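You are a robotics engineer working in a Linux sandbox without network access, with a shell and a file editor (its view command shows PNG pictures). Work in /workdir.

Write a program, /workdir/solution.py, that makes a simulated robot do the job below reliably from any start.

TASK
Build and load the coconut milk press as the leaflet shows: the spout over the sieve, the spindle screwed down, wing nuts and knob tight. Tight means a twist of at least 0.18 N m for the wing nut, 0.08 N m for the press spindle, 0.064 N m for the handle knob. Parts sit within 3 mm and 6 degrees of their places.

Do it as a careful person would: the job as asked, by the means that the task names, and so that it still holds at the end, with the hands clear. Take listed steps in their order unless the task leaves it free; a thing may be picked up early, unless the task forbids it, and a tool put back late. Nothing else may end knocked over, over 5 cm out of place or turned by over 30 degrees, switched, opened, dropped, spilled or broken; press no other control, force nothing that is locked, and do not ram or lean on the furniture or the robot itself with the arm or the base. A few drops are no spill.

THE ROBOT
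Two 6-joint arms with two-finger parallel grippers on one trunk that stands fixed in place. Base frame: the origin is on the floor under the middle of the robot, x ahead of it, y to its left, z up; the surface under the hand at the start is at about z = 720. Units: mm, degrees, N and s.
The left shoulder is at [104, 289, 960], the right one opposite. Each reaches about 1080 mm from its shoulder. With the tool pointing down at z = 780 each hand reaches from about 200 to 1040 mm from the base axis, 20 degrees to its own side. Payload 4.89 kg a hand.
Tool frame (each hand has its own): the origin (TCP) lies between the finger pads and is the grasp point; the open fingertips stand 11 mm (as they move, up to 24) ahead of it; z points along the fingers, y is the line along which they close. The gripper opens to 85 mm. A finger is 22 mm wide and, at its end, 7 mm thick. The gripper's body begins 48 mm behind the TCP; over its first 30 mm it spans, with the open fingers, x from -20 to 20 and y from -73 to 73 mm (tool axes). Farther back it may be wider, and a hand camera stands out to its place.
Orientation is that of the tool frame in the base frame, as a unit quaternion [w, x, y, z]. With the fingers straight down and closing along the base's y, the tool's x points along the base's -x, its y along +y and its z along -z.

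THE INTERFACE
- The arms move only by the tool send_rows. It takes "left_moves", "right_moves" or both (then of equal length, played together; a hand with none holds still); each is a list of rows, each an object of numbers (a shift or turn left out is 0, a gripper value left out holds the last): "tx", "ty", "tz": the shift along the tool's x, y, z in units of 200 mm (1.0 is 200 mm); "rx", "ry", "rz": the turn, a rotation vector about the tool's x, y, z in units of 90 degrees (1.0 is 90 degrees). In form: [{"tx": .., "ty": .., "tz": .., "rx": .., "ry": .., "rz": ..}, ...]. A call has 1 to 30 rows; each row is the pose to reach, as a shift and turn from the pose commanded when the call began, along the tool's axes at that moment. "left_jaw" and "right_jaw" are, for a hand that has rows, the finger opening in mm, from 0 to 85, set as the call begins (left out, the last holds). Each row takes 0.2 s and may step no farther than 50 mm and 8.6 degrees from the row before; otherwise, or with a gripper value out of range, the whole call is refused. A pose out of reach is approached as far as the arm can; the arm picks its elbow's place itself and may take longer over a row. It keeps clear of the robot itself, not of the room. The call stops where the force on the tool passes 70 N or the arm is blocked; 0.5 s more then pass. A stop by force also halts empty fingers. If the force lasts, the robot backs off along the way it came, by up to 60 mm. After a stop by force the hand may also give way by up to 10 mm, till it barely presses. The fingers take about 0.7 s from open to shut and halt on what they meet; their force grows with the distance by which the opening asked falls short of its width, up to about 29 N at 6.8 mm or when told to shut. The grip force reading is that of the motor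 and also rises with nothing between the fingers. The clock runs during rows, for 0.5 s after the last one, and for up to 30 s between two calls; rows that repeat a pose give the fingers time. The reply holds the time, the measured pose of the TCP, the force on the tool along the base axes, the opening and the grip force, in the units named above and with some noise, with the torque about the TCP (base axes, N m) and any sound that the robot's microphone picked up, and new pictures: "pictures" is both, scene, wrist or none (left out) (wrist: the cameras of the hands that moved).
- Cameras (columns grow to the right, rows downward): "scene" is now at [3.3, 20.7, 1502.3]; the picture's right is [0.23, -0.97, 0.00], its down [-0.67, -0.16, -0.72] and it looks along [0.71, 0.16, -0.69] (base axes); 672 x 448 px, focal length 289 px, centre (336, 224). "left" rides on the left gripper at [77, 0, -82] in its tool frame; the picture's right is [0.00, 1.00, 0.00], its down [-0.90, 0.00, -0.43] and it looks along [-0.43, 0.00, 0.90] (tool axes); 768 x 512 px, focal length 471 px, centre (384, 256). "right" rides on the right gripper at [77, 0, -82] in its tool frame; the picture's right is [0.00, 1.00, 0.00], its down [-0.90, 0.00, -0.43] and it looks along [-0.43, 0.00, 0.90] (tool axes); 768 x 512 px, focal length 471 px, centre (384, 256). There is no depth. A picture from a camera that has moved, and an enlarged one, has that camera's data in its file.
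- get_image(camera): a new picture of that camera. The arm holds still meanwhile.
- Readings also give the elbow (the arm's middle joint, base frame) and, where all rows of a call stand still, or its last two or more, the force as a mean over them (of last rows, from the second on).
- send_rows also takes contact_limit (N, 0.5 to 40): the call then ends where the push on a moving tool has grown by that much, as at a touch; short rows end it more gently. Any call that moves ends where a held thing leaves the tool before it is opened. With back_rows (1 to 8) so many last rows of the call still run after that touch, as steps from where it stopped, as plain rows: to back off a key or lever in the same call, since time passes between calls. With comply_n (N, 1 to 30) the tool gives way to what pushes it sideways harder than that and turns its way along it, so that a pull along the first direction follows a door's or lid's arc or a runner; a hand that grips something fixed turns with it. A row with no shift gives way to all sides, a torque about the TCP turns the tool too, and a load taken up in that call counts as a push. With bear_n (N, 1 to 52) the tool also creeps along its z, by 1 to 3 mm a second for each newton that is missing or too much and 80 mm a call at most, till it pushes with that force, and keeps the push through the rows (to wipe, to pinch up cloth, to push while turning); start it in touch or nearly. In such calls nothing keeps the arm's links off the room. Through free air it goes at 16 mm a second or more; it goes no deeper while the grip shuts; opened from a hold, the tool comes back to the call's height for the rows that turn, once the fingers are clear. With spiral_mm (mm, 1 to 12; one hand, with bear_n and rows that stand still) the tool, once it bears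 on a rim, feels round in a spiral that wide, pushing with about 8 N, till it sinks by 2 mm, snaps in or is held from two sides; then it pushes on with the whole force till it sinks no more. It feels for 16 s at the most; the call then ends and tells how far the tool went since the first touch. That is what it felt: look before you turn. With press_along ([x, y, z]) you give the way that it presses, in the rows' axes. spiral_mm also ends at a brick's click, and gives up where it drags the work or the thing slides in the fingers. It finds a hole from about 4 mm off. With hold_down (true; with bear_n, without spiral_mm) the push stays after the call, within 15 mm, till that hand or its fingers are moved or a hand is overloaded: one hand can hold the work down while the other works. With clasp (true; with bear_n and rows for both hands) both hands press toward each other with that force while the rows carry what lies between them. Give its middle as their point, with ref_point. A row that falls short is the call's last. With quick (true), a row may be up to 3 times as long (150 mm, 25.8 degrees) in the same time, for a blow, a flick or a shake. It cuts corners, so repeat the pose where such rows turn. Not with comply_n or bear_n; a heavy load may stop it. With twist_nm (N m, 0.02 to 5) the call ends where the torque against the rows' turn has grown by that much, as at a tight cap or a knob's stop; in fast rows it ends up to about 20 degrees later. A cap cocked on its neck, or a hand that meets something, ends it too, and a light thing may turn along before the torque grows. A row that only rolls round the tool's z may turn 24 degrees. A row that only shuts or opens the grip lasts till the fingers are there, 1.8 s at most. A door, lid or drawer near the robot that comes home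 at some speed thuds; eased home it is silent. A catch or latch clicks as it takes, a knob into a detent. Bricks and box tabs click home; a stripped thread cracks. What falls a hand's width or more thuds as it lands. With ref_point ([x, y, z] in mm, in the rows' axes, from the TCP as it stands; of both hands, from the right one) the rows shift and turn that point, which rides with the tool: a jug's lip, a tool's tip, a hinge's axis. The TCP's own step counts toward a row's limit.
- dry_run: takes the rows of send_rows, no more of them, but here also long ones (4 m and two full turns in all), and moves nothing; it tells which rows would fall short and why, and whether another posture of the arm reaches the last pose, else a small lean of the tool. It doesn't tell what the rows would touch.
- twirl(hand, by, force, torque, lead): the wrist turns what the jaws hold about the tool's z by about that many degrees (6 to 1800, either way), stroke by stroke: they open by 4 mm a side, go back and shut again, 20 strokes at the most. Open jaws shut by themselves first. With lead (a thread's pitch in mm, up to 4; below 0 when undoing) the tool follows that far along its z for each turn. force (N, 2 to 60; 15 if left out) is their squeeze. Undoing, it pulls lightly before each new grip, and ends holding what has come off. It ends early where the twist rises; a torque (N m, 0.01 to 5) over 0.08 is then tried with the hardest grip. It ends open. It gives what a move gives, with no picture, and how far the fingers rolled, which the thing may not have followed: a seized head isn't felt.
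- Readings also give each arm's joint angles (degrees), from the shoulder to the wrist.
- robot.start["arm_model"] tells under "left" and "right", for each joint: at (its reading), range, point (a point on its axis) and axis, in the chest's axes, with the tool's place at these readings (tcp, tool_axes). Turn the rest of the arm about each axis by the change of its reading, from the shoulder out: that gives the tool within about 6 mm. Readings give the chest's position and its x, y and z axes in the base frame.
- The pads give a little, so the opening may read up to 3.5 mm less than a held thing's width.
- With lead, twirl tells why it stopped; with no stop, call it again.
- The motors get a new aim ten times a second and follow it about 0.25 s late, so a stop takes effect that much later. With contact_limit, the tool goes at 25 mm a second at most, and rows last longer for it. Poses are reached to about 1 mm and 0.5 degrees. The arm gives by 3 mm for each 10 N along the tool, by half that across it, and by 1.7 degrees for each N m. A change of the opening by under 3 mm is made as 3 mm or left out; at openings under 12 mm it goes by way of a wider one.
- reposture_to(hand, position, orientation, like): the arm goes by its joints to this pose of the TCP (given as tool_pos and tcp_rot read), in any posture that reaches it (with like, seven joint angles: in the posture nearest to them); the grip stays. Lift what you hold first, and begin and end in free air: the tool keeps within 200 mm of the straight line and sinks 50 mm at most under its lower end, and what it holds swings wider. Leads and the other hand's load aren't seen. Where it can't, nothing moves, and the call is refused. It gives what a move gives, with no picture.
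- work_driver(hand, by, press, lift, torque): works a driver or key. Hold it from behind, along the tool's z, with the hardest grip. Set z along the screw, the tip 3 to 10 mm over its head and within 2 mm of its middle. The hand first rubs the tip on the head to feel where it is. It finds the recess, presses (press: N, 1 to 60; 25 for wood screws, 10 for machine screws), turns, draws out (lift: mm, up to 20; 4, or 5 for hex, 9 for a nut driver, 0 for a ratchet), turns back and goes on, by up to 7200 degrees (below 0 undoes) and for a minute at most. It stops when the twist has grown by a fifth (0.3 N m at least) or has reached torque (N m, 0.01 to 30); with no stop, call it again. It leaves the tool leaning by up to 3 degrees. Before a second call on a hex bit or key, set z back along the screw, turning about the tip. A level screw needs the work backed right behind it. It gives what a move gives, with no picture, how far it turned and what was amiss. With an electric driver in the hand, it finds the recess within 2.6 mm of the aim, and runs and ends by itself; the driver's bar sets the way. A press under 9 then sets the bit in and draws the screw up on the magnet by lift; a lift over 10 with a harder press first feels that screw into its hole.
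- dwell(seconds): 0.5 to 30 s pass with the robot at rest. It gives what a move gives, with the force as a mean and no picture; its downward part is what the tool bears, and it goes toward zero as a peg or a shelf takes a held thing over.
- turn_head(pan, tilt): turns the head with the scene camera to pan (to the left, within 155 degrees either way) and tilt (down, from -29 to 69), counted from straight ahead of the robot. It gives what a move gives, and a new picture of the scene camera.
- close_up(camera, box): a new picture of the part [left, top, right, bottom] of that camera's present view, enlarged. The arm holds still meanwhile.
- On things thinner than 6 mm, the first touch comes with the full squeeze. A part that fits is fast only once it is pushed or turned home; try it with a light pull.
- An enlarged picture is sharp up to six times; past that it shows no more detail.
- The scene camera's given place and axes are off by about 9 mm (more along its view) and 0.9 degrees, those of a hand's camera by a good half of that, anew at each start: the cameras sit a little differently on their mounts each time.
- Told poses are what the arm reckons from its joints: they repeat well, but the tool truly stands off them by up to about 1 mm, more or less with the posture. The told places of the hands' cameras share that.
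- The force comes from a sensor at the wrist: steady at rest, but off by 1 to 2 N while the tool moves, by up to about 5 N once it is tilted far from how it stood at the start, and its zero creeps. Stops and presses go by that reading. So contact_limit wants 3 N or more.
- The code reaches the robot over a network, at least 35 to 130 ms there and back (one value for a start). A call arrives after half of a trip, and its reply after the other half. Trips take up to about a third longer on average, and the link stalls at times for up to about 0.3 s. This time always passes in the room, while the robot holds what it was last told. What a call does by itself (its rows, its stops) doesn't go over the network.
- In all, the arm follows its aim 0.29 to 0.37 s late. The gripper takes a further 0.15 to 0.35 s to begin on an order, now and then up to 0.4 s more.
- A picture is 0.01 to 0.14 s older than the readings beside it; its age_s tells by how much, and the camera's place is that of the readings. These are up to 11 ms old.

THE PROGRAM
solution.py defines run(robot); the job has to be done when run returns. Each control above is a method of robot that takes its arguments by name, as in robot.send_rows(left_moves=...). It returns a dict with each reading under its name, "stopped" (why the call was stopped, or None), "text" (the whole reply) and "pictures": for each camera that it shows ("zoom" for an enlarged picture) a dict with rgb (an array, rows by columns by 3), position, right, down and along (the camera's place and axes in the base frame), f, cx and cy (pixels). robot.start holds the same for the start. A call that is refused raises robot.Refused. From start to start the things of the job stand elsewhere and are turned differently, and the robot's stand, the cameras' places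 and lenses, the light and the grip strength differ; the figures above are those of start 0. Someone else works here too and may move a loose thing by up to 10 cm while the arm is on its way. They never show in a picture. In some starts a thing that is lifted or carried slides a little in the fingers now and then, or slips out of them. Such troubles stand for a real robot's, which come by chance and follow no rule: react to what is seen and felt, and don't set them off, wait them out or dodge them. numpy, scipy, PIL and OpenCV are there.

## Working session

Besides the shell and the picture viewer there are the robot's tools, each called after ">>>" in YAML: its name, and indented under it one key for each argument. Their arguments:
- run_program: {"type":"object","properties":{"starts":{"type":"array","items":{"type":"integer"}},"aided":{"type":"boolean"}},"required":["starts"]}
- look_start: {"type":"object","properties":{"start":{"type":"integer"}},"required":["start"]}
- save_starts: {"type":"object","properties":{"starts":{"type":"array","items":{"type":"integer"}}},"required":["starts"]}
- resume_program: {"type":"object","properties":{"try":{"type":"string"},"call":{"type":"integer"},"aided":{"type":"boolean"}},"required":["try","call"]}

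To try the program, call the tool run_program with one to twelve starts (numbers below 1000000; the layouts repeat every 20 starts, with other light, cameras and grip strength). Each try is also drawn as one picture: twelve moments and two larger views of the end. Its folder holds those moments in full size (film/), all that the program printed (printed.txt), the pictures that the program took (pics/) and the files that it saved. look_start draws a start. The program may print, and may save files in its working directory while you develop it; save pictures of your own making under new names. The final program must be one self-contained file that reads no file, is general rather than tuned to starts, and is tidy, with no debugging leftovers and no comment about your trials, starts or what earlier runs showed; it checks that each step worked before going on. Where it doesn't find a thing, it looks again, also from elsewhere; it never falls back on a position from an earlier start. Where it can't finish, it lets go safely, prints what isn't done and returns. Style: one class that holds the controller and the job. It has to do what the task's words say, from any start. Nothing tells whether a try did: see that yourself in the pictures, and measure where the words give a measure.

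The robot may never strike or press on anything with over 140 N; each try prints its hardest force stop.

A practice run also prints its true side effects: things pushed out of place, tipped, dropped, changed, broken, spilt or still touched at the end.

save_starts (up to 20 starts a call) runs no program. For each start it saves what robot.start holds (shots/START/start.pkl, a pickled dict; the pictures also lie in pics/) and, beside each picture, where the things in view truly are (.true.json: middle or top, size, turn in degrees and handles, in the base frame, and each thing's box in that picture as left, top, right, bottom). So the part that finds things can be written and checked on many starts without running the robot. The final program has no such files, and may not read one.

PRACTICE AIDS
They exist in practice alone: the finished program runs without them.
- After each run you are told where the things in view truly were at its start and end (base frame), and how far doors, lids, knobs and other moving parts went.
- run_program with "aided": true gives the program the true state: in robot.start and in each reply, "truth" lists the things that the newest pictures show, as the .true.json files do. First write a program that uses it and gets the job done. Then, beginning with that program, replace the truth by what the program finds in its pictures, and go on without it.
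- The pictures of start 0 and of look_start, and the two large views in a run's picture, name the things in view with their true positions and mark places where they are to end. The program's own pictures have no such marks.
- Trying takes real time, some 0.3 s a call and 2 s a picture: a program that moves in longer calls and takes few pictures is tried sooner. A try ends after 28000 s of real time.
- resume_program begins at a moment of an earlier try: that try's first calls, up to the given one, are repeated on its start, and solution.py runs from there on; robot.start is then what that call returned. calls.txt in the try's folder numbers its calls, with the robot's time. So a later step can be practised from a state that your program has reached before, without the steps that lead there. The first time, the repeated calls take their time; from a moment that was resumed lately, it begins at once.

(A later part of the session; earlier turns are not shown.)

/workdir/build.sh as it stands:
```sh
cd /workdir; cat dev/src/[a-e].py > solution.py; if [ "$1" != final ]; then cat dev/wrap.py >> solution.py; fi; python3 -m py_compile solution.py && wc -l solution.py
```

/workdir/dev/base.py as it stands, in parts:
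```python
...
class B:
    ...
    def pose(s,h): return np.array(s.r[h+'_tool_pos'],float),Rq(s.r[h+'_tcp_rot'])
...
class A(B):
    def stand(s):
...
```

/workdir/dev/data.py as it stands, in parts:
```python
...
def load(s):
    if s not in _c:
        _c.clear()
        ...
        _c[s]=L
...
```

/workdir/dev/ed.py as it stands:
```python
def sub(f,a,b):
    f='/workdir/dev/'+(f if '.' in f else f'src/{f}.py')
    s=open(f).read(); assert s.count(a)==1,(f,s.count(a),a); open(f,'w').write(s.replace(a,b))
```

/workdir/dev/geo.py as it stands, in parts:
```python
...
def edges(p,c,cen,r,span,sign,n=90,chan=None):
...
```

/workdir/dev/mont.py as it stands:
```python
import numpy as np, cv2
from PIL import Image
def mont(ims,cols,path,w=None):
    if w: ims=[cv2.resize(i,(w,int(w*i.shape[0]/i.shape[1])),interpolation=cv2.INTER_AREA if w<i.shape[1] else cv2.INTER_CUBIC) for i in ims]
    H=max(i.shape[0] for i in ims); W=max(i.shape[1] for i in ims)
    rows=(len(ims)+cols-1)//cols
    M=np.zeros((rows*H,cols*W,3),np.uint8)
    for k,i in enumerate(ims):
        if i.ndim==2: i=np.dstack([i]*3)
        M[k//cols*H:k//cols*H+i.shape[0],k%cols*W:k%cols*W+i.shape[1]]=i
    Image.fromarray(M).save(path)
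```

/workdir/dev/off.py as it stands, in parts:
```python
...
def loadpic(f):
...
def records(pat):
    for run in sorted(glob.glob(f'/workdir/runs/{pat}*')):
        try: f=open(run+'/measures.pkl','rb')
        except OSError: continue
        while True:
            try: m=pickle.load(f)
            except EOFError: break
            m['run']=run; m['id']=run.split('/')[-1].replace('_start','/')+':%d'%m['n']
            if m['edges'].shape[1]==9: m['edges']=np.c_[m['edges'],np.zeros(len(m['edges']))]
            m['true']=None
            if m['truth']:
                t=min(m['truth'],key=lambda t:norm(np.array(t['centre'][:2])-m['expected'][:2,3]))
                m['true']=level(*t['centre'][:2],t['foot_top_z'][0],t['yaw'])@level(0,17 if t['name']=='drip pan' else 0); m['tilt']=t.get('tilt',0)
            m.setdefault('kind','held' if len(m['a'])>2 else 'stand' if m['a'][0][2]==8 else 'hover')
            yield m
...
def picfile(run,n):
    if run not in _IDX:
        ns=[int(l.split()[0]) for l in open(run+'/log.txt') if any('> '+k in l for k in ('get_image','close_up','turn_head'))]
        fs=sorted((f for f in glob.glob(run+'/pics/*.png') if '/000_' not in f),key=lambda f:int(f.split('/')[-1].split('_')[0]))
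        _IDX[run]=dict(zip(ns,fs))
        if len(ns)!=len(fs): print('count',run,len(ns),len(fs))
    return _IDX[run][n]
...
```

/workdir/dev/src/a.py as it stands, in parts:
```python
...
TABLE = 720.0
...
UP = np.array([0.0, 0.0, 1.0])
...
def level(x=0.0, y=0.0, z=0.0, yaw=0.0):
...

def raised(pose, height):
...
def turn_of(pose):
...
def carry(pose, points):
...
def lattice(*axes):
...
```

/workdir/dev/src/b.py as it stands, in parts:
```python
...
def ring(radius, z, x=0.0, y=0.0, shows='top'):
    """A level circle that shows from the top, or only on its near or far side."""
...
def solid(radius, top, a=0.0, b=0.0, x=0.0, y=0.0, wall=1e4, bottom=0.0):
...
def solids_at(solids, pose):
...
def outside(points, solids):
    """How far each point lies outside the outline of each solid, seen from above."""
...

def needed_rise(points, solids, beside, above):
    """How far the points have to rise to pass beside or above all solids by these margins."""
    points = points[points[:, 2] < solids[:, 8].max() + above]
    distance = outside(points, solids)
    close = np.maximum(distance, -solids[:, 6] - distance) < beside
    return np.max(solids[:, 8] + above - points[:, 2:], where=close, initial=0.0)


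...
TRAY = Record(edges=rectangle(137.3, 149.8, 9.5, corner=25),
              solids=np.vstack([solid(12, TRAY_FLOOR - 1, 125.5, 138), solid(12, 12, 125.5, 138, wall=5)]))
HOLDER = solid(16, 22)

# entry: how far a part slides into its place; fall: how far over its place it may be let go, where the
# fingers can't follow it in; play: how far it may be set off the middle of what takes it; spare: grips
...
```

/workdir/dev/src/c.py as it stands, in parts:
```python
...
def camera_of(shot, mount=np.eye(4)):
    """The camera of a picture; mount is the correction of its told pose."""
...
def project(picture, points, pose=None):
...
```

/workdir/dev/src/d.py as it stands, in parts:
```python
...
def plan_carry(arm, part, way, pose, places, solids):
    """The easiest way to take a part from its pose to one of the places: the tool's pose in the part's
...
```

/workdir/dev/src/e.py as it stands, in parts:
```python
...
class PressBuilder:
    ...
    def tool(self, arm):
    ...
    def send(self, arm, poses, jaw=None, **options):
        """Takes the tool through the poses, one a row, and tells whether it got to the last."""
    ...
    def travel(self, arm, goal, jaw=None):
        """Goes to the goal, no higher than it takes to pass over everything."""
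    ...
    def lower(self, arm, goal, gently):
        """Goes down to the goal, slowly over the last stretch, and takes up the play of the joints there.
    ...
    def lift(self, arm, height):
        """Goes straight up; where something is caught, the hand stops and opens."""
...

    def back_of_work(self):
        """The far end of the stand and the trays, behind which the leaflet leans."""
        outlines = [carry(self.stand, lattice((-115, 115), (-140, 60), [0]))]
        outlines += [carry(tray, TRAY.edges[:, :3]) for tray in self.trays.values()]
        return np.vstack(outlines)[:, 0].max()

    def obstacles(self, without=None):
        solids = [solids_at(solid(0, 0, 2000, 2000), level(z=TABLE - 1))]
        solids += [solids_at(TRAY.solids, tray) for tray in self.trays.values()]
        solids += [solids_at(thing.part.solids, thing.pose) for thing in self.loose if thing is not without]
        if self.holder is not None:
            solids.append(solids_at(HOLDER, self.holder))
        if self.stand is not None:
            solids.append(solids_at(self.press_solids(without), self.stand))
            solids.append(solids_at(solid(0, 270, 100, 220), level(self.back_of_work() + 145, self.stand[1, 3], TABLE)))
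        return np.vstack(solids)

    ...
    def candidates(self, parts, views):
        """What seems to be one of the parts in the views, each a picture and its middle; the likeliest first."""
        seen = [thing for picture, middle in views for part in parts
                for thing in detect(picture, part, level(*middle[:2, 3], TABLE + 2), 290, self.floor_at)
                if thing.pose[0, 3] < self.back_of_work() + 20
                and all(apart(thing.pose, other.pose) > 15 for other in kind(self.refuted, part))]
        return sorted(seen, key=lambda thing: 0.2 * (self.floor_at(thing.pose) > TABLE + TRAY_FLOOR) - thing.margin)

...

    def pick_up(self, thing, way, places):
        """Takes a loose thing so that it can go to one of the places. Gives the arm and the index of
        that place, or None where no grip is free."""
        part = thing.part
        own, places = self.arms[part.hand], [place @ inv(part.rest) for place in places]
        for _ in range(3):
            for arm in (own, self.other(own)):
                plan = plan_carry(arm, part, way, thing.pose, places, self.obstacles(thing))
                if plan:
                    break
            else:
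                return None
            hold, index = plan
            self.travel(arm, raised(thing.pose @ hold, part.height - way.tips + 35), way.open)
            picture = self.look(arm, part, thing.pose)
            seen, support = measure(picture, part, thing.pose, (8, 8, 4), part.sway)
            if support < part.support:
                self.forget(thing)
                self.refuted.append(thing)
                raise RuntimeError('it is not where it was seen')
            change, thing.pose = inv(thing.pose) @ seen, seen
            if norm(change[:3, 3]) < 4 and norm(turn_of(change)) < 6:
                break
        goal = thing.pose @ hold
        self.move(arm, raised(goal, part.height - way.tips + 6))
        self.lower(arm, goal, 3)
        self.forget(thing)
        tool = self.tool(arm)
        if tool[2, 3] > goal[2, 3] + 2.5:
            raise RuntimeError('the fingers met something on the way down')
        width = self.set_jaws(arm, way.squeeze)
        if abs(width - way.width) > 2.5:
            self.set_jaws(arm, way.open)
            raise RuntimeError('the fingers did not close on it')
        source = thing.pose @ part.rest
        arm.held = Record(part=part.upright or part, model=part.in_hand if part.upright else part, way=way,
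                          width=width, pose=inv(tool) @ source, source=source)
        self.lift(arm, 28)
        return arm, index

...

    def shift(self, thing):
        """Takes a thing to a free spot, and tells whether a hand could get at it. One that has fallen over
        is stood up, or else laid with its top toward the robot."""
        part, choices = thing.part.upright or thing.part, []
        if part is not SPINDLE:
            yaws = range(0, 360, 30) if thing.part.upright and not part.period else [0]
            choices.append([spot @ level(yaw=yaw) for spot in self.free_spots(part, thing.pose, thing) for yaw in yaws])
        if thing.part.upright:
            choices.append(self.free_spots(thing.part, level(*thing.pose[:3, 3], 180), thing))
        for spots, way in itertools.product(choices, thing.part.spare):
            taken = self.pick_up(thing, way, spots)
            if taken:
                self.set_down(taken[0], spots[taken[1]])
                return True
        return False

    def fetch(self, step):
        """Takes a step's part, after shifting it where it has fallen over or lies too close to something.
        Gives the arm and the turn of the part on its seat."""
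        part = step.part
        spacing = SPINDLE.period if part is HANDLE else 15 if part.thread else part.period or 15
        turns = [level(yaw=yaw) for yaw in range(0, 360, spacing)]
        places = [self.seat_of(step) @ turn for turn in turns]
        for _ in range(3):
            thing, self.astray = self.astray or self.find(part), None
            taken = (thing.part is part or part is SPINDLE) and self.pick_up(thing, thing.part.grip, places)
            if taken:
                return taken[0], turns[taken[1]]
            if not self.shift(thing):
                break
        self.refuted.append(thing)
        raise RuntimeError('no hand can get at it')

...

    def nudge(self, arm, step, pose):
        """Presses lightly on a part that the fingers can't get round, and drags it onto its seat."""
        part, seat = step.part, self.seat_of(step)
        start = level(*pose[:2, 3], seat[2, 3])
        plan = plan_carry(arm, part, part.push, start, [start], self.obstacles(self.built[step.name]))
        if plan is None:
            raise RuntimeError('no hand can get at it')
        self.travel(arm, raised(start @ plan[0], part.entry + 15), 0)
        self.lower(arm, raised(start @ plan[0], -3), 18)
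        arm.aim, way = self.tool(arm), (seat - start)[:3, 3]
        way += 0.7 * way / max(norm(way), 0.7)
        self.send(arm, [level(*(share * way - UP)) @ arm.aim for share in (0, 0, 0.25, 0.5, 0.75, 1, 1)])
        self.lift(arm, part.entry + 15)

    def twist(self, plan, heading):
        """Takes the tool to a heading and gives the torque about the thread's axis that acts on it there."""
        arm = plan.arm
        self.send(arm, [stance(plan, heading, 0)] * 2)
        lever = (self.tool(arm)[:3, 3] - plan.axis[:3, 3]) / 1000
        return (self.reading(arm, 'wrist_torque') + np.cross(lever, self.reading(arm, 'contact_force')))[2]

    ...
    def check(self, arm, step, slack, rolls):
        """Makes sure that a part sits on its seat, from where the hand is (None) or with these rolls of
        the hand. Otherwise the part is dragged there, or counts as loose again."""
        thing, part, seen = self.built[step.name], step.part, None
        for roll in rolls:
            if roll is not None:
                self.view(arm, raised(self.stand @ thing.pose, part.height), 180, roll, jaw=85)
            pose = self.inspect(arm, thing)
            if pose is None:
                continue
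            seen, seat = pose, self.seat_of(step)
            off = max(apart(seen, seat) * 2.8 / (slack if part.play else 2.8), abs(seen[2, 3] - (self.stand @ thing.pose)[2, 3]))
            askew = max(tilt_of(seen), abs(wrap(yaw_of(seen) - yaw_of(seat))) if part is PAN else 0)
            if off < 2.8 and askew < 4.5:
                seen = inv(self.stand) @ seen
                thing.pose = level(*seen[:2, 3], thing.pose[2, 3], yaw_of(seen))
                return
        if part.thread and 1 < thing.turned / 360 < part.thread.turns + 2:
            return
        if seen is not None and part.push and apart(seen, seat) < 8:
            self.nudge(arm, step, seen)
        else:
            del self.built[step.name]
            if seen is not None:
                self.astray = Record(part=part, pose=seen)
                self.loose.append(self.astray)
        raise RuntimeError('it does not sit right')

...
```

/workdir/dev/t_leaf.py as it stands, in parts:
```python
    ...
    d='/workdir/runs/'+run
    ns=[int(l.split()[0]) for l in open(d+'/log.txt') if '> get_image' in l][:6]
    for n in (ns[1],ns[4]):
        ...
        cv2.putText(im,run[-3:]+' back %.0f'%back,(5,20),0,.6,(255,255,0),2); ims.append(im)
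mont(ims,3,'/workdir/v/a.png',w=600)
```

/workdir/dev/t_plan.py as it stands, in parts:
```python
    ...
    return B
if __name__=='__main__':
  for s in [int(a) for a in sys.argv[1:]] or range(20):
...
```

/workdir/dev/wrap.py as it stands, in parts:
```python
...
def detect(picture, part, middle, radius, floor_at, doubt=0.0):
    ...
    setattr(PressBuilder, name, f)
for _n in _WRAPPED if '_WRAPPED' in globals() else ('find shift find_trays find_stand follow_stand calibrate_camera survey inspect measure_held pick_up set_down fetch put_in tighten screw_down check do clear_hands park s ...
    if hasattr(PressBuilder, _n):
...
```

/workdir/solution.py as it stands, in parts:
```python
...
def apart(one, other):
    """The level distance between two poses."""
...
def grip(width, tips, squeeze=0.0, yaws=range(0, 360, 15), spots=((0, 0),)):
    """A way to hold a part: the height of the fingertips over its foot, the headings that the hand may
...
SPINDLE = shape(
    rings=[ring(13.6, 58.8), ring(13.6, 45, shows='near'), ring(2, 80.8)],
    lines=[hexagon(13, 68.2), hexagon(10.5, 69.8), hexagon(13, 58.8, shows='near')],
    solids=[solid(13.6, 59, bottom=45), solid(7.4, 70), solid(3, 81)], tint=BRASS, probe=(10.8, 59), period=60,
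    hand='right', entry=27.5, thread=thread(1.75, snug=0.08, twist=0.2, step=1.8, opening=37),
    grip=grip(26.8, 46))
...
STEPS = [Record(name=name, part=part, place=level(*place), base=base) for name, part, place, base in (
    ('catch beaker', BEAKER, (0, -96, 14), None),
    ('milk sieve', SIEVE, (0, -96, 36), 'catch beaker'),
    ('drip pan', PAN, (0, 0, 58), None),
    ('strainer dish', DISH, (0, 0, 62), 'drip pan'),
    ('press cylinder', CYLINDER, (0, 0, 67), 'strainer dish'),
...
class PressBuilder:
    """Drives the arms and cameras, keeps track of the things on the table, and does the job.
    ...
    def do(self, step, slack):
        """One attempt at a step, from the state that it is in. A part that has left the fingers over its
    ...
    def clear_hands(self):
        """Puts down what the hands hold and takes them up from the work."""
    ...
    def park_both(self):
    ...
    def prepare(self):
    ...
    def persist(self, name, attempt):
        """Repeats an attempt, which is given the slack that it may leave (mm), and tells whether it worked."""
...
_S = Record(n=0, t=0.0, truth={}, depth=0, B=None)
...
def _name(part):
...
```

```bash
cd /workdir/dev; python3 - <<'E'
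from ed import sub
sub('e','''    def back_of_work(self):
        """The far end of the stand and the trays, behind which the leaflet leans."""
        outlines = [carry(self.stand, lattice((-115, 115), (-140, 60), [0]))]
        outlines += [carry(tray, TRAY.edges[:, :3]) for tray in self.trays.values()]
        return np.vstack(outlines)[:, 0].max()
''','''    def work_area(self):
        """The least and the greatest x and y of the stand and the trays. The leaflet leans behind them."""
        outlines = [carry(self.stand, lattice((-115, 115), (-140, 60), [0]))]
        outlines += [carry(tray, TRAY.edges[:, :3]) for tray in self.trays.values()]
        return np.vstack(outlines)[:, :2].min(0), np.vstack(outlines)[:, :2].max(0)
''')
sub('e','''            solids.append(solids_at(solid(0, 270, 100, 220), level(self.back_of_work() + 145, self.stand[1, 3], TABLE)))
''','''            solids.append(solids_at(LEAFLET, level(self.work_area()[1][0], self.stand[1, 3], TABLE)))
''')
sub('b','''HOLDER = solid(16, 22)
''','''HOLDER = solid(16, 22)
LEAFLET = solid(0, 270, 100, 220, x=145)
''')
sub('e','''        seen = [thing for picture, middle in views for part in parts
                for thing in detect(picture, part, level(*middle[:2, 3], TABLE + 2), 290, self.floor_at)
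                if thing.pose[0, 3] < self.back_of_work() + 20
''','''        low, high = self.work_area()
        seen = [thing for picture, middle in views for part in parts
                for thing in detect(picture, part, level(*middle[:2, 3], TABLE + 2), 290, self.floor_at)
                if (low - (100, 170) < thing.pose[:2, 3]).all() and (thing.pose[:2, 3] < high + (55, 170)).all()
''')
sub('b','''def needed_rise(points, solids, beside, above):
    """How far the points have to rise to pass beside or above all solids by these margins."""
    points = points[points[:, 2] < solids[:, 8].max() + above]
    distance = outside(points, solids)
    close = np.maximum(distance, -solids[:, 6] - distance) < beside
    return np.max(solids[:, 8] + above - points[:, 2:], where=close, initial=0.0)
''','''def clearance(points, solids):
    """How far each point lies from the wall of each solid, outside or inside, seen from above."""
    distance = outside(points, solids)
    return np.maximum(distance, -solids[:, 6] - distance)


def needed_rise(points, solids, beside, above):
    """How far the points have to rise to pass beside or above all solids by these margins."""
    points = points[points[:, 2] < solids[:, 8].max() + above]
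    return np.max(solids[:, 8] + above - points[:, 2:], where=clearance(points, solids) < beside, initial=0.0)
''')
sub('e','''    def pick_up(self, thing, way, places):
        """Takes a loose thing so that it can go to one of the places. Gives the arm and the index of
        that place, or None where no grip is free."""
        part = thing.part
''','''    def approach(self, thing, way, places):
        """Brings a hand over a loose thing, ready to take it to one of the places, and measures the thing
        from there. Gives the arm, the tool's pose in the thing's frame and the index of the place, or None
        where no grip is free."""
        part = thing.part
''')
sub('e','''            if norm(change[:3, 3]) < 4 and norm(turn_of(change)) < 6:
                break
        goal = thing.pose @ hold
''','''            if norm(change[:3, 3]) < 4 and norm(turn_of(change)) < 6:
                break
        return arm, hold, index

    def pick_up(self, thing, way, places):
        """Takes a loose thing so that it can go to one of the places. Gives the arm and the index of
        that place, or None where no grip is free."""
        ready = self.approach(thing, way, places)
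        if not ready:
            return None
        arm, hold, index = ready
        part, goal = thing.part, thing.pose @ hold
''')
sub('e','''    def shift(self, thing):
        """Takes a thing to a free spot, and tells whether a hand could get at it. One that has fallen over
        is stood up, or else laid with its top toward the robot."""
''','''    def drag(self, arm, thing, start, goal):
        """Presses lightly on a thing that the fingers can't get round, and drags it from start to goal."""
        part = thing.part
        plan = plan_carry(arm, part, part.push, start, [goal], self.obstacles(thing))
        if plan is None:
            raise RuntimeError('no hand can get at it')
        self.travel(arm, raised(start @ plan[0], part.entry + 15), 0)
        self.lower(arm, raised(start @ plan[0], -3), 18)
        arm.aim, way = self.tool(arm), (goal - start)[:3, 3]
        way += 0.7 * way / max(norm(way), 0.7)
        self.send(arm, [level(*(share * way - UP)) @ arm.aim for share in (0, 0, 0.25, 0.5, 0.75, 1, 1)])
        self.lift(arm, part.entry + 15)

    def drag_clear(self, thing):
        """Drags a thing away from what is close to it, and tells whether a hand could get at it."""
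        ready = thing.part.push and not thing.part.upright and self.approach(thing, thing.part.push, [thing.pose])
        if ready:
            solids = self.obstacles(thing)
            solids = solids[solids[:, 8] > thing.pose[2, 3] + 4]
            goals = [level(*shift) @ thing.pose for shift in ring(25, 0)[:, :2]]
            goal = max(goals, key=lambda goal: clearance(carry(goal, thing.part.hull), solids).min())
            self.drag(ready[0], thing, thing.pose, goal)
            thing.pose = goal
        return bool(ready)

    def shift(self, thing):
        """Takes a thing to a free spot, and tells whether a hand could get at it. One that has fallen over
        is stood up, or else laid with its top toward the robot."""
''')
sub('e','''            if not self.shift(thing):
                break
''','''            if not self.shift(thing) and not self.drag_clear(thing):
                break
''')
s=open('src/e.py').read()
i=s.index('    def nudge('); j=s.index('    def twist(')
s=s[:i]+s[j:]
open('src/e.py','w').write(s)
sub('e','''            self.nudge(arm, step, seen)
''','''            self.drag(arm, thing, level(*seen[:2, 3], seat[2, 3]), level(*seat[:3, 3]))
''')
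E
sed -i "s/set_upright nudge/set_upright drag drag_clear approach/" wrap.py; grep -n "back_of_work" *.py src/*.py
```

```text
(no output)
```

```bash
cd /workdir/dev; python3 - <<'E'
from ed import sub
sub('b','''spare=[grip(12.5, 14, spots=((0, 22.8),))])''','''spare=[grip(12.5, 14, spots=((0, 22.8),))], push=grip(0, 2))''')
sub('b','''spots=((0, 0), (-50, 0), (50, 0))), spare=[grip(30, 10, yaws=(0, 180))])''','''spots=((0, 0), (-50, 0), (50, 0))), spare=[grip(30, 10, yaws=(0, 180))],
    push=grip(0, 16))''')
sub('b','''    spare=[grip(11.4, 4.5, yaws=(0, 180), spots=((-30, 0), (30, 0), (-46, 0), (46, 0)))])''','''    spare=[grip(11.4, 4.5, yaws=(0, 180), spots=((-30, 0), (30, 0), (-46, 0), (46, 0)))], push=grip(0, 11))''')
sub('b','''spare=[grip(25.4, 9)])''','''spare=[grip(25.4, 9)], push=grip(0, 18))''')
sub('e','''        if seen is not None and part.push and apart(seen, seat) < 8:''','''        if seen is not None and part.fall and apart(seen, seat) < 8:''')
E
cat > exp_path.py <<'E'


_S.rng = None
_hover0 = PressBuilder.hover
_S.dropped = set()
def _hover(self, arm, step, turn):
    if _S.rng is None:
        _S.rng = np.random.default_rng(int(abs(self.stand[0, 3]) * 100))
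    if step.name not in _S.dropped:
        _S.dropped.add(step.name)
        if _S.rng.random() < 0.7:
            send0 = self.send
            def send(arm, poses, jaw=None, **o):
                if arm.held and len(poses) > 4:
                    k = int(_S.rng.integers(2, min(8, len(poses) - 2)))
                    del self.send
                    send0(arm, poses[:k])
                    held, arm.held = arm.held, None
                    send0(arm, poses[k:k + 4], min(held.way.open + 3, 85))
                    print('DROP', step.name, 'row', k, 'of', len(poses), 'at', self.tool(arm)[:3, 3].round(), 'call', _S.n)
                    raise RuntimeError('it slipped out of the fingers')
                return send0(arm, poses, jaw, **o)
            self.send = send
    _hover0(self, arm, step, turn)
PressBuilder.hover = _hover
def _screw(self, arm, step):
    if step.part is SPINDLE:
        return _screw0(self, arm, step)
    self.built[step.name].turned = 400
_screw0 = PressBuilder.screw_down
PressBuilder.screw_down = _screw
def _exp_run(self):
    self.prepare()
    for step in STEPS:
        if step.base and step.base not in self.built:
            continue
        if step.name == 'plunger' and 'coconut bundle' not in self.built or 'nut' in step.name and 'wing' in step.name and 'cross beam' not in self.built:
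            continue
        ok = self.persist(step.name, lambda slack: self.do(step, slack))
        if not ok:
            print('FAILED', step.name, [(t['centre'], t['tilt']) for t in _S.truth if t['name'] == _name(step.part)])
            self.built.pop(step.name, None)
            self.persist('clear', lambda _: self.clear_hands())
    self.park_both()
PressBuilder.run = _exp_run
E
cd ..; bash build.sh; cat dev/exp_path.py >> solution.py; python3 -m py_compile solution.py; cd dev; python3 t_plan.py 0 9 2>&1 | tail -5 | cut -c1-200
```

```text
1587 solution.py
0 beak:0 siev:0 pan:0 dish:0 cyli:0 bund:0 plun:6 beam:0o nut:shift31@0,22@0/l nut:0/r spin:-12/l hand:-12 knob:12/l 8s
9 beak:0 siev:0 pan:0 dish:12 cyli:-12 bund:-12 plun:-12 beam:-18 nut:-18/l nut:shift24@0,27@0/rs3 spin:-12/rc18_125 hand:12 knob:-12/rc18_115 9s
```

>>> run_program:
  starts: [145,148,149,152,153,154]
  aided: true

```text
start 145: the program ran to its end; ended at 1683 s after 587 calls; force stops 0; side effects: none; picture: runs/044_start145/film.png
truly, at the start (base frame, mm): press stand middle [826.0, 147.0, 817.0], turned 165.0 degrees; catch beaker middle [667.0, 382.0, 742.0], turned -85.0 degrees; milk sieve middle [757.0, 390.0, 734.0], turned -85.0 degrees; drip pan middle [807.0, 540.0, 737.0], turned -85.0 degrees; strainer dish middle [845.0, 413.0, 733.0], turned -85.0 degrees; press cylinder middle [660.0, 547.0, 757.0], turned -85.0 degrees; coconut bundle middle [705.0, 465.0, 742.0], turned -85.0 degrees; wooden plunger middle [658.0, -71.0, 744.0], turned -90.0 degrees; cross beam middle [853.0, -146.0, 732.0], turned -90.0 degrees; turning handle middle [762.0, -250.0, 729.0], turned -2.0 degrees; wing nut middle [681.0, -171.0, 734.0], turned -73.0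 degrees; wing nut middle [787.0, -92.0, 734.0], turned -64.0 degrees; press spindle middle [743.0, -61.0, 765.0], turned -90.0 degrees; handle knob middle [727.0, -308.0, 729.0], turned -142.0 degrees; teal spindle tray middle [748.0, -146.0, 733.0], turned -90.0 degrees
truly, at the end (base frame, mm): press stand middle [826.0, 147.0, 817.0], turned 165.0 degrees; catch beaker middle [841.0, 200.0, 752.0], turned 61.0 degrees; milk sieve middle [841.0, 199.0, 766.0], turned 47.0 degrees; drip pan middle [809.0, 432.0, 756.0], turned -112.0 degrees; strainer dish middle [846.0, 412.0, 733.0], turned -85.0 degrees; press cylinder middle [660.0, 547.0, 757.0], turned -85.0 degrees; coconut bundle middle [705.0, 465.0, 742.0], turned -85.0 degrees; wooden plunger middle [658.0, -71.0, 744.0], turned -90.0 degrees; cross beam middle [815.0, 108.0, 893.0], turned -15.0 degrees; turning handle middle [762.0, -250.0, 729.0], turned -2.0 degrees; wing nut middle [901.0, 85.0, 919.0], turned -135.0 degrees; wing nut middle [731.0, 131.0, 919.0], turned 30.0 degrees; press spindle middle [777.0, 7.0, 735.0], turned 115.0 degrees; handle knob middle [727.0, -308.0, 729.0], turned -142.0 degrees; teal press tray middle [754.0, 475.0, 726.0], turned -85.0 degrees
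DROP catch beaker row 3 of 11 at [812. 231. 831.] call 41
catch beaker: it slipped out of the fingers
catch beaker: it is not where it was seen
DROP milk sieve row 3 of 7 at [842. 200. 828.] call 129
milk sieve: it slipped out of the fingers
milk sieve: it does not sit right
milk sieve: it is not where it was seen
DROP drip pan row 5 of 17 at [812. 353. 834.] call 174
drip pan: it slipped out of the fingers
drip pan: it is not where it was seen
drip pan: no hand can get at it
drip pan: no hand can get at it
drip pan: no hand can get at it
drip pan: no hand can get at it
drip pan: it is not where it was seen
drip pan: it is not where it was seen
FAILED drip pan [([809.0, 432.0, 756.0], 0)]
DROP first wing nut row 4 of 15 at [753. -89. 960.] call 348
first wing nut: it slipped out of the fingers
DROP second wing nut row 4 of 18 at [772. -37. 957.] call 384
second wing nut: it slipped out of the fingers
DROP press spindle row 5 of 23 at [762. -22. 988.] call 417
press spindle: it slipped out of the fingers
press spindle: it is not where it was seen
press spindle: no hand can get at it
press spindle: it is not where it was seen
press spindle: no hand can get at it
press spindle: it is not where it was seen
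press spindle: no hand can get at it
press spindle: it is not where it was seen
FAILED press spindle [([777.0, 7.0, 735.0], 95)]

start 148: the program ran to its end; ended at 1842 s after 721 calls; force stops 0; side effects: cp beam was dropped, not set down; cp basket was dropped, not set down; cp pan was dropped, not set down; cp spindle was dropped, not set down; cp bundle was dropped, not set down; picture: runs/044_start148/film.png
truly, at the start (base frame, mm): press stand middle [832.0, -57.0, 817.0], turned -81.0 degrees; catch beaker middle [707.0, 220.0, 742.0], turned -107.0 degrees; milk sieve middle [794.0, 194.0, 734.0], turned -107.0 degrees; drip pan middle [896.0, 315.0, 737.0], turned -107.0 degrees; strainer dish middle [884.0, 182.0, 733.0], turned -107.0 degrees; press cylinder middle [761.0, 376.0, 757.0], turned -107.0 degrees; coconut bundle middle [773.0, 283.0, 742.0], turned -107.0 degrees; wooden plunger middle [693.0, -277.0, 744.0], turned -88.0 degrees; cross beam middle [890.0, -346.0, 732.0], turned -88.0 degrees; turning handle middle [767.0, -438.0, 729.0], turned 148.0 degrees; wing nut middle [663.0, -396.0, 734.0], turned 3.0 degrees; wing nut middle [741.0, -346.0, 734.0], turned -173.0 degrees; press spindle middle [777.0, -265.0, 765.0], turned -88.0 degrees; handle knob middle [693.0, -342.0, 733.0], turned 178.0 degrees; teal spindle tray middle [785.0, -349.0, 733.0], turned -88.0 degrees; teal press tray middle [823.0, 274.0, 726.0], turned -107.0 degrees
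truly, at the end (base frame, mm): press stand middle [832.0, -57.0, 817.0], turned -80.0 degrees; catch beaker middle [777.0, -65.0, 752.0], turned -114.0 degrees; milk sieve middle [775.0, -64.0, 766.0], turned 169.0 degrees; drip pan middle [856.0, -52.0, 791.0], turned -80.0 degrees; strainer dish middle [873.0, -50.0, 791.0], turned -26.0 degrees; press cylinder middle [873.0, -51.0, 820.0], turned 49.0 degrees; wooden plunger middle [873.0, -50.0, 843.0], turned 26.0 degrees; cross beam middle [871.0, -51.0, 893.0], turned -80.0 degrees; turning handle middle [767.0, -438.0, 729.0], turned 148.0 degrees; wing nut middle [857.0, 36.0, 919.0], turned 25.0 degrees; wing nut middle [779.0, -289.0, 734.0], turned -147.0 degrees; press spindle middle [803.0, -120.0, 747.0], turned 55.0 degrees; handle knob middle [693.0, -342.0, 733.0], turned 178.0 degrees; ladle middle [517.0, 875.0, 802.0], turned -11.0 degrees
DROP catch beaker row 6 of 12 at [777. -66. 830.] call 41
catch beaker: it slipped out of the fingers
catch beaker: it does not sit right
milk sieve: it is not where it was seen
DROP milk sieve row 4 of 10 at [771. -26. 826.] call 93
milk sieve: it slipped out of the fingers
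DROP drip pan row 6 of 19 at [871. 156. 962.] call 122
drip pan: it slipped out of the fingers
drip pan: it is not where it was seen
DROP strainer dish row 5 of 21 at [878.  92. 957.] call 193
strainer dish: it slipped out of the fingers
DROP press cylinder row 7 of 27 at [802. 225. 994.] call 222
press cylinder: it slipped out of the fingers
press cylinder: it is not where it was seen
DROP coconut bundle row 4 of 24 at [794. 218. 968.] call 306
coconut bundle: it slipped out of the fingers
DROP plunger row 4 of 12 at [ 795. -147.  926.] call 338
plunger: it slipped out of the fingers
plunger: no hand can get at it
plunger: no hand can get at it
plunger: no hand can get at it
DROP cross beam row 5 of 13 at [ 885. -227.  961.] call 431
cross beam: it slipped out of the fingers
DROP second wing nut row 5 of 12 at [ 839. -206.  963.] call 489
second wing nut: it slipped out of the fingers
second wing nut: no hand can get at it
second wing nut: it is not to be seen
second wing nut: no hand can get at it
second wing nut: no hand can get at it
second wing nut: it is not to be seen
second wing nut: no hand can get at it
second wing nut: it is not to be seen
FAILED second wing nut [([857.0, 36.0, 919.0], 0), ([779.0, -289.0, 734.0], 0)]
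DROP press spindle row 6 of 12 at [856. -87. 994.] call 576
press spindle: it slipped out of the fingers
press spindle: it is not where it was seen
press spindle: no hand can get at it
press spindle: no hand can get at it
press spindle: no hand can get at it
press spindle: no hand can get at it
press spindle: no hand can get at it
press spindle: no hand can get at it
FAILED press spindle [([803.0, -120.0, 747.0], 80)]

start 149: the program ran to its end; ended at 1703 s after 700 calls; force stops 0; side effects: cp basket was dropped, not set down; cp spindle was dropped, not set down; cp pan was dropped, not set down; cp beam was dropped, not set down; picture: runs/044_start149/film.png
truly, at the start (base frame, mm): press stand middle [832.0, 3.0, 817.0], turned -88.0 degrees; catch beaker middle [716.0, 241.0, 742.0], turned -99.0 degrees; milk sieve middle [805.0, 226.0, 734.0], turned -99.0 degrees; drip pan middle [896.0, 358.0, 737.0], turned 178.0 degrees; strainer dish middle [896.0, 226.0, 733.0], turned -99.0 degrees; press cylinder middle [750.0, 402.0, 757.0], turned -99.0 degrees; coconut bundle middle [774.0, 312.0, 742.0], turned -99.0 degrees; wooden plunger middle [716.0, -210.0, 744.0], turned -88.0 degrees; cross beam middle [914.0, -278.0, 732.0], turned -88.0 degrees; turning handle middle [825.0, -377.0, 729.0], turned -179.0 degrees; wing nut middle [823.0, -290.0, 734.0], turned 10.0 degrees; wing nut middle [683.0, -298.0, 734.0], turned -51.0 degrees; press spindle middle [801.0, -197.0, 765.0], turned -88.0 degrees; handle knob middle [673.0, -461.0, 729.0], turned -47.0 degrees; teal press tray middle [824.0, 309.0, 726.0], turned -99.0 degrees; teal spindle tray middle [809.0, -282.0, 733.0], turned -88.0 degrees
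truly, at the end (base frame, mm): press stand middle [832.0, 3.0, 817.0], turned -88.0 degrees; catch beaker middle [776.0, 1.0, 752.0], turned -110.0 degrees; milk sieve middle [776.0, 1.0, 766.0], turned -46.0 degrees; drip pan middle [855.0, 5.0, 791.0], turned -87.0 degrees; strainer dish middle [872.0, 5.0, 791.0], turned -143.0 degrees; press cylinder middle [872.0, 5.0, 820.0], turned 13.0 degrees; wooden plunger middle [872.0, 5.0, 843.0], turned 170.0 degrees; cross beam middle [872.0, 6.0, 893.0], turned -87.0 degrees; turning handle middle [825.0, -378.0, 729.0], turned -179.0 degrees; wing nut middle [879.0, -302.0, 731.0], turned -59.0 degrees; wing nut middle [868.0, 93.0, 919.0], turned -132.0 degrees; press spindle middle [806.0, -145.0, 738.0], turned -170.0 degrees; handle knob middle [673.0, -461.0, 729.0], turned -47.0 degrees
DROP catch beaker row 5 of 11 at [777.   0. 832.] call 40
catch beaker: it slipped out of the fingers
catch beaker: it does not sit right
milk sieve: it is not where it was seen
DROP milk sieve row 4 of 9 at [775.   0. 829.] call 91
milk sieve: it slipped out of the fingers
milk sieve: it does not sit right
DROP drip pan row 6 of 22 at [880. 234. 961.] call 130
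drip pan: it slipped out of the fingers
drip pan: it is not where it was seen
drip pan: no hand can get at it
DROP strainer dish row 2 of 16 at [893. 186. 954.] call 223
strainer dish: it slipped out of the fingers
DROP press cylinder row 5 of 22 at [790. 270. 991.] call 254
press cylinder: it slipped out of the fingers
coconut bundle: it does not sit right
DROP cross beam row 5 of 13 at [ 890. -119.  963.] call 337
cross beam: it slipped out of the fingers
DROP first wing nut row 7 of 24 at [ 840. -164.  960.] call 366
first wing nut: it slipped out of the fingers
second wing nut: it is not to be seen
second wing nut: it is not to be seen
second wing nut: it is not to be seen
second wing nut: it is not where it was seen
second wing nut: it is not to be seen
second wing nut: it is not to be seen
second wing nut: it is not where it was seen
second wing nut: it is not to be seen
FAILED second wing nut [([879.0, -302.0, 731.0], 121), ([868.0, 93.0, 919.0], 0)]
DROP press spindle row 5 of 21 at [ 821. -143.  998.] call 558
press spindle: it slipped out of the fingers
press spindle: no hand can get at it
press spindle: no hand can get at it
press spindle: no hand can get at it
press spindle: no hand can get at it
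press spindle: it is not to be seen
press spindle: no hand can get at it
press spindle: no hand can get at it
FAILED press spindle [([806.0, -145.0, 738.0], 91)]

start 152: the program ran to its end; ended at 1578 s after 662 calls; force stops 0; side effects: cp beam was dropped, not set down; cp pan was dropped, not set down; cp bundle was dropped, not set down; cp spindle was dropped, not set down; picture: runs/044_start152/film.png
truly, at the start (base frame, mm): press stand middle [860.0, 3.0, 817.0], turned -97.0 degrees; catch beaker middle [698.0, 200.0, 742.0], turned -88.0 degrees; milk sieve middle [788.0, 204.0, 734.0], turned -88.0 degrees; drip pan middle [845.0, 351.0, 737.0], turned -88.0 degrees; strainer dish middle [877.0, 223.0, 733.0], turned -88.0 degrees; press cylinder middle [698.0, 365.0, 757.0], turned -88.0 degrees; coconut bundle middle [740.0, 282.0, 742.0], turned -88.0 degrees; wooden plunger middle [715.0, -211.0, 744.0], turned -95.0 degrees; cross beam middle [903.0, -301.0, 732.0], turned -95.0 degrees; turning handle middle [823.0, -352.0, 729.0], turned 60.0 degrees; wing nut middle [667.0, -294.0, 734.0], turned -143.0 degrees; wing nut middle [711.0, -411.0, 734.0], turned 17.0 degrees; press spindle middle [800.0, -208.0, 765.0], turned -95.0 degrees; handle knob middle [789.0, -253.0, 733.0], turned 160.0 degrees; teal spindle tray middle [799.0, -293.0, 733.0], turned -95.0 degrees; teal press tray middle [789.0, 289.0, 726.0], turned -88.0 degrees
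truly, at the end (base frame, mm): press stand middle [860.0, 3.0, 817.0], turned -97.0 degrees; catch beaker middle [805.0, 9.0, 752.0], turned -138.0 degrees; milk sieve middle [805.0, 9.0, 766.0], turned -94.0 degrees; drip pan middle [885.0, -1.0, 791.0], turned -96.0 degrees; strainer dish middle [902.0, -2.0, 791.0], turned -20.0 degrees; press cylinder middle [901.0, -2.0, 820.0], turned 25.0 degrees; wooden plunger middle [901.0, -3.0, 843.0], turned -71.0 degrees; cross beam middle [900.0, -1.0, 893.0], turned 84.0 degrees; turning handle middle [823.0, -352.0, 729.0], turned 60.0 degrees; wing nut middle [754.0, -255.0, 732.0], turned -31.0 degrees; wing nut middle [911.0, 85.0, 919.0], turned -141.0 degrees; press spindle middle [912.0, -296.0, 738.0], turned 113.0 degrees; handle knob middle [793.0, -254.0, 733.0], turned 163.0 degrees
catch beaker: it is not where it was seen
DROP milk sieve row 2 of 6 at [805.   9. 827.] call 63
milk sieve: it slipped out of the fingers
milk sieve: it does not sit right
DROP drip pan row 2 of 18 at [819. 291. 962.] call 104
drip pan: it slipped out of the fingers
DROP coconut bundle row 4 of 23 at [772. 224. 939.] call 171
coconut bundle: it slipped out of the fingers
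DROP cross beam row 4 of 33 at [ 903. -274.  989.] call 222
cross beam: it slipped out of the fingers
DROP first wing nut row 7 of 29 at [ 748. -181.  959.] call 296
first wing nut: it slipped out of the fingers
second wing nut: it is not to be seen
second wing nut: it is not where it was seen
second wing nut: it is not to be seen
second wing nut: it is not to be seen
second wing nut: it is not to be seen
second wing nut: it is not to be seen
second wing nut: it is not where it was seen
second wing nut: it is not to be seen
FAILED second wing nut [([754.0, -255.0, 732.0], 90), ([911.0, 85.0, 919.0], 0)]
DROP press spindle row 7 of 24 at [ 838. -132.  999.] call 507
press spindle: it slipped out of the fingers
press spindle: no hand can get at it
press spindle: no hand can get at it
press spindle: it is not where it was seen
press spindle: it is not where it was seen
press spindle: no hand can get at it
press spindle: no hand can get at it
press spindle: it is not where it was seen
FAILED press spindle [([912.0, -296.0, 738.0], 90)]

start 153: the program ran to its end; ended at 1384 s after 624 calls; force stops 0; side effects: none; picture: runs/044_start153/film.png
truly, at the start (base frame, mm): press stand middle [775.0, -45.0, 817.0], turned -176.0 degrees; catch beaker middle [591.0, 219.0, 742.0], turned -105.0 degrees; milk sieve middle [678.0, 195.0, 734.0], turned -105.0 degrees; drip pan middle [777.0, 318.0, 737.0], turned -105.0 degrees; strainer dish middle [769.0, 186.0, 733.0], turned -105.0 degrees; press cylinder middle [641.0, 376.0, 757.0], turned -105.0 degrees; coconut bundle middle [655.0, 284.0, 742.0], turned -105.0 degrees; wooden plunger middle [622.0, -267.0, 744.0], turned -98.0 degrees; cross beam middle [804.0, -368.0, 732.0], turned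 -98.0 degrees; turning handle middle [734.0, -404.0, 729.0], turned -98.0 degrees; wing nut middle [606.0, -441.0, 734.0], turned -5.0 degrees; wing nut middle [564.0, -393.0, 734.0], turned 168.0 degrees; press spindle middle [707.0, -269.0, 765.0], turned -98.0 degrees; handle knob middle [693.0, -354.0, 733.0], turned -56.0 degrees; teal press tray middle [705.0, 276.0, 726.0], turned -105.0 degrees; teal spindle tray middle [700.0, -354.0, 733.0], turned -98.0 degrees
truly, at the end (base frame, mm): press stand middle [775.0, -45.0, 817.0], turned -176.0 degrees; catch beaker middle [772.0, 11.0, 752.0], turned -176.0 degrees; milk sieve middle [772.0, 10.0, 766.0], turned -158.0 degrees; drip pan middle [777.0, -68.0, 791.0], turned -176.0 degrees; strainer dish middle [772.0, 104.0, 739.0], turned -109.0 degrees; press cylinder middle [641.0, 376.0, 757.0], turned -105.0 degrees; coconut bundle middle [655.0, 284.0, 742.0], turned -105.0 degrees; wooden plunger middle [621.0, -267.0, 744.0], turned -98.0 degrees; cross beam middle [778.0, -86.0, 893.0], turned -177.0 degrees; turning handle middle [777.0, -85.0, 928.0], turned 44.0 degrees; wing nut middle [752.0, -191.0, 727.0], turned 7.0 degrees; press spindle middle [778.0, -86.0, 904.0], turned -136.0 degrees; handle knob middle [778.0, -86.0, 949.0], turned -25.0 degrees; ladle middle [417.0, 875.0, 802.0], turned -11.0 degrees; teal spindle tray middle [700.0, -354.0, 733.0], turned -98.0 degrees
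DROP milk sieve row 2 of 9 at [748.  57. 816.] call 60
milk sieve: it slipped out of the fingers
DROP strainer dish row 4 of 11 at [776.  -7. 852.] call 107
strainer dish: it slipped out of the fingers
strainer dish: it is not where it was seen
strainer dish: it is not where it was seen
strainer dish: it is not to be seen
strainer dish: it is not where it was seen
strainer dish: it is not where it was seen
strainer dish: it is not to be seen
strainer dish: it is not where it was seen
FAILED strainer dish [([772.0, 104.0, 739.0], 15)]
DROP cross beam row 4 of 16 at [ 796. -283.  956.] call 247
cross beam: it slipped out of the fingers
cross beam: it slipped out of the fingers
DROP first wing nut row 6 of 12 at [ 844. -114.  948.] call 287
first wing nut: it slipped out of the fingers
second wing nut: it is not to be seen
second wing nut: it is not to be seen
second wing nut: it is not to be seen
second wing nut: it is not where it was seen
second wing nut: it is not to be seen
second wing nut: it is not to be seen
second wing nut: it is not to be seen
second wing nut: it is not to be seen
FAILED second wing nut [([752.0, -191.0, 727.0], 121), ([865.0, -80.0, 919.0], 0)]
DROP press spindle row 2 of 11 at [ 722. -233.  986.] call 476
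press spindle: it slipped out of the fingers
DROP handle knob row 6 of 14 at [ 742. -201.  990.] call 597
handle knob: it slipped out of the fingers

start 154: the program ran to its end; ended at 2085 s after 1146 calls; force stops 0; side effects: none; picture: runs/044_start154/film.png
truly, at the start (base frame, mm): press stand middle [777.0, -78.0, 817.0], turned 179.0 degrees; catch beaker middle [592.0, 220.0, 742.0], turned -106.0 degrees; milk sieve middle [679.0, 195.0, 734.0], turned -106.0 degrees; drip pan middle [779.0, 317.0, 737.0], turned -106.0 degrees; strainer dish middle [775.0, 194.0, 733.0], turned -27.0 degrees; press cylinder middle [644.0, 376.0, 757.0], turned -106.0 degrees; coconut bundle middle [657.0, 284.0, 742.0], turned -106.0 degrees; wooden plunger middle [590.0, -267.0, 744.0], turned -88.0 degrees; cross beam middle [788.0, -337.0, 732.0], turned -88.0 degrees; turning handle middle [699.0, -325.0, 729.0], turned -11.0 degrees; wing nut middle [698.0, -397.0, 734.0], turned 73.0 degrees; wing nut middle [689.0, -452.0, 734.0], turned -48.0 degrees; press spindle middle [675.0, -255.0, 765.0], turned -88.0 degrees; handle knob middle [573.0, -509.0, 729.0], turned -161.0 degrees; teal spindle tray middle [683.0, -340.0, 733.0], turned -88.0 degrees; teal press tray middle [707.0, 275.0, 726.0], turned -106.0 degrees
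truly, at the end (base frame, mm): press stand middle [777.0, -78.0, 817.0], turned 179.0 degrees; catch beaker middle [778.0, -22.0, 752.0], turned 69.0 degrees; milk sieve middle [778.0, -22.0, 766.0], turned -119.0 degrees; drip pan middle [777.0, -101.0, 791.0], turned 179.0 degrees; strainer dish middle [777.0, -118.0, 791.0], turned -58.0 degrees; press cylinder middle [777.0, -118.0, 820.0], turned -150.0 degrees; coconut bundle middle [777.0, -118.0, 805.0], turned -137.0 degrees; cross beam middle [777.0, -118.0, 893.0], turned -2.0 degrees; turning handle middle [777.0, -118.0, 928.0], turned -14.0 degrees; wing nut middle [688.0, -116.0, 919.0], turned 14.0 degrees; press spindle middle [777.0, -118.0, 904.0], turned -74.0 degrees; handle knob middle [570.0, -351.0, 733.0], turned -45.0 degrees; ladle middle [417.0, 875.0, 802.0], turned -11.0 degrees; teal spindle tray middle [683.0, -340.0, 733.0], turned -88.0 degrees
DROP catch beaker row 5 of 15 at [722.  51. 833.] call 40
catch beaker: it slipped out of the fingers
catch beaker: it is not where it was seen
DROP milk sieve row 3 of 9 at [767.   5. 822.] call 106
milk sieve: it slipped out of the fingers
DROP press cylinder row 3 of 16 at [688. 212. 881.] call 173
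press cylinder: it slipped out of the fingers
DROP coconut bundle row 3 of 15 at [693. 164. 906.] call 203
coconut bundle: it slipped out of the fingers
DROP plunger row 3 of 11 at [ 683. -193.  924.] call 236
plunger: it slipped out of the fingers
DROP cross beam row 3 of 17 at [ 796. -339.  956.] call 266
cross beam: it slipped out of the fingers
DROP first wing nut row 7 of 14 at [ 823. -188.  962.] call 297
first wing nut: it slipped out of the fingers
DROP second wing nut row 3 of 10 at [ 691. -192.  927.] call 330
second wing nut: it slipped out of the fingers
DROP press spindle row 2 of 10 at [ 700. -220.  987.] call 377
press spindle: it slipped out of the fingers
press spindle: it is not where it was seen
press spindle: it is not where it was seen
DROP handle knob row 5 of 15 at [ 702. -258.  917.] call 577
handle knob: it slipped out of the fingers
handle knob: it does not go into its place
handle knob: it does not go into its place
handle knob: it does not go into its place
handle knob: it does not go into its place
handle knob: it does not go into its place
handle knob: it does not go into its place
handle knob: it does not go into its place
FAILED handle knob [([775.0, -119.0, 964.0], 175)]
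```

```bash
cd /workdir/dev; cat > t_lost.py <<'E'
from off import *
import re
CASES=[('044_start145',(809,432,756),174,330),('044_start145',(777,7,735),417,600),('044_start148',(779,-289,734),489,570),('044_start148',(803,-120,747),576,730),
('044_start149',(879,-302,731),400,550),('044_start149',(806,-145,738),558,700),('044_start152',(754,-255,732),330,500),('044_start152',(912,-296,738),507,670),
('044_start153',(772,104,739),107,240),('044_start153',(752,-191,727),320,470),('043_start144',(716,-116,741),300,440),('043_start142',(721,278,729),570,700)]
if __name__=='__main__':
  ims=[]
  for run,pos,a,b in CASES:
    d='/workdir/runs/'+run
    ns=[int(l.split()[0]) for l in open(d+'/log.txt') if ('> get_image' in l) and a<int(l.split()[0])<b]
    best=None
    for n in ns[:14]:
        sh=json.load(open(picfile(d,n)[:-4]+'.json')); sh['rgb']=np.zeros((512,768,3)); p=camera_of(sh)
        px=project(p,np.array([pos],float))[0]; dist=norm(p.pose[:3,3]-pos)
        if 90<px.real<680 and 60<px.imag<330:
            c=dist+300*(1-(p.pose[2,3]-pos[2])/dist)
            if best is None or c<best[0]: best=(c,n,px)
    if best is None: continue
    c,n,px=best; im=loadpic(picfile(d,n))['rgb']
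    im=cv2.getRectSubPix(im,(200,150),(px.real,px.imag)); im=cv2.resize(im,None,fx=2.2,fy=2.2,interpolation=cv2.INTER_CUBIC)
    cv2.putText(im,run[-3:]+':%d'%n,(5,24),0,.8,(255,255,0),2); ims.append(im)
  mont(ims,4,'/workdir/v/a.png',w=440)
E
python3 t_lost.py
```

```text
(no output)
```

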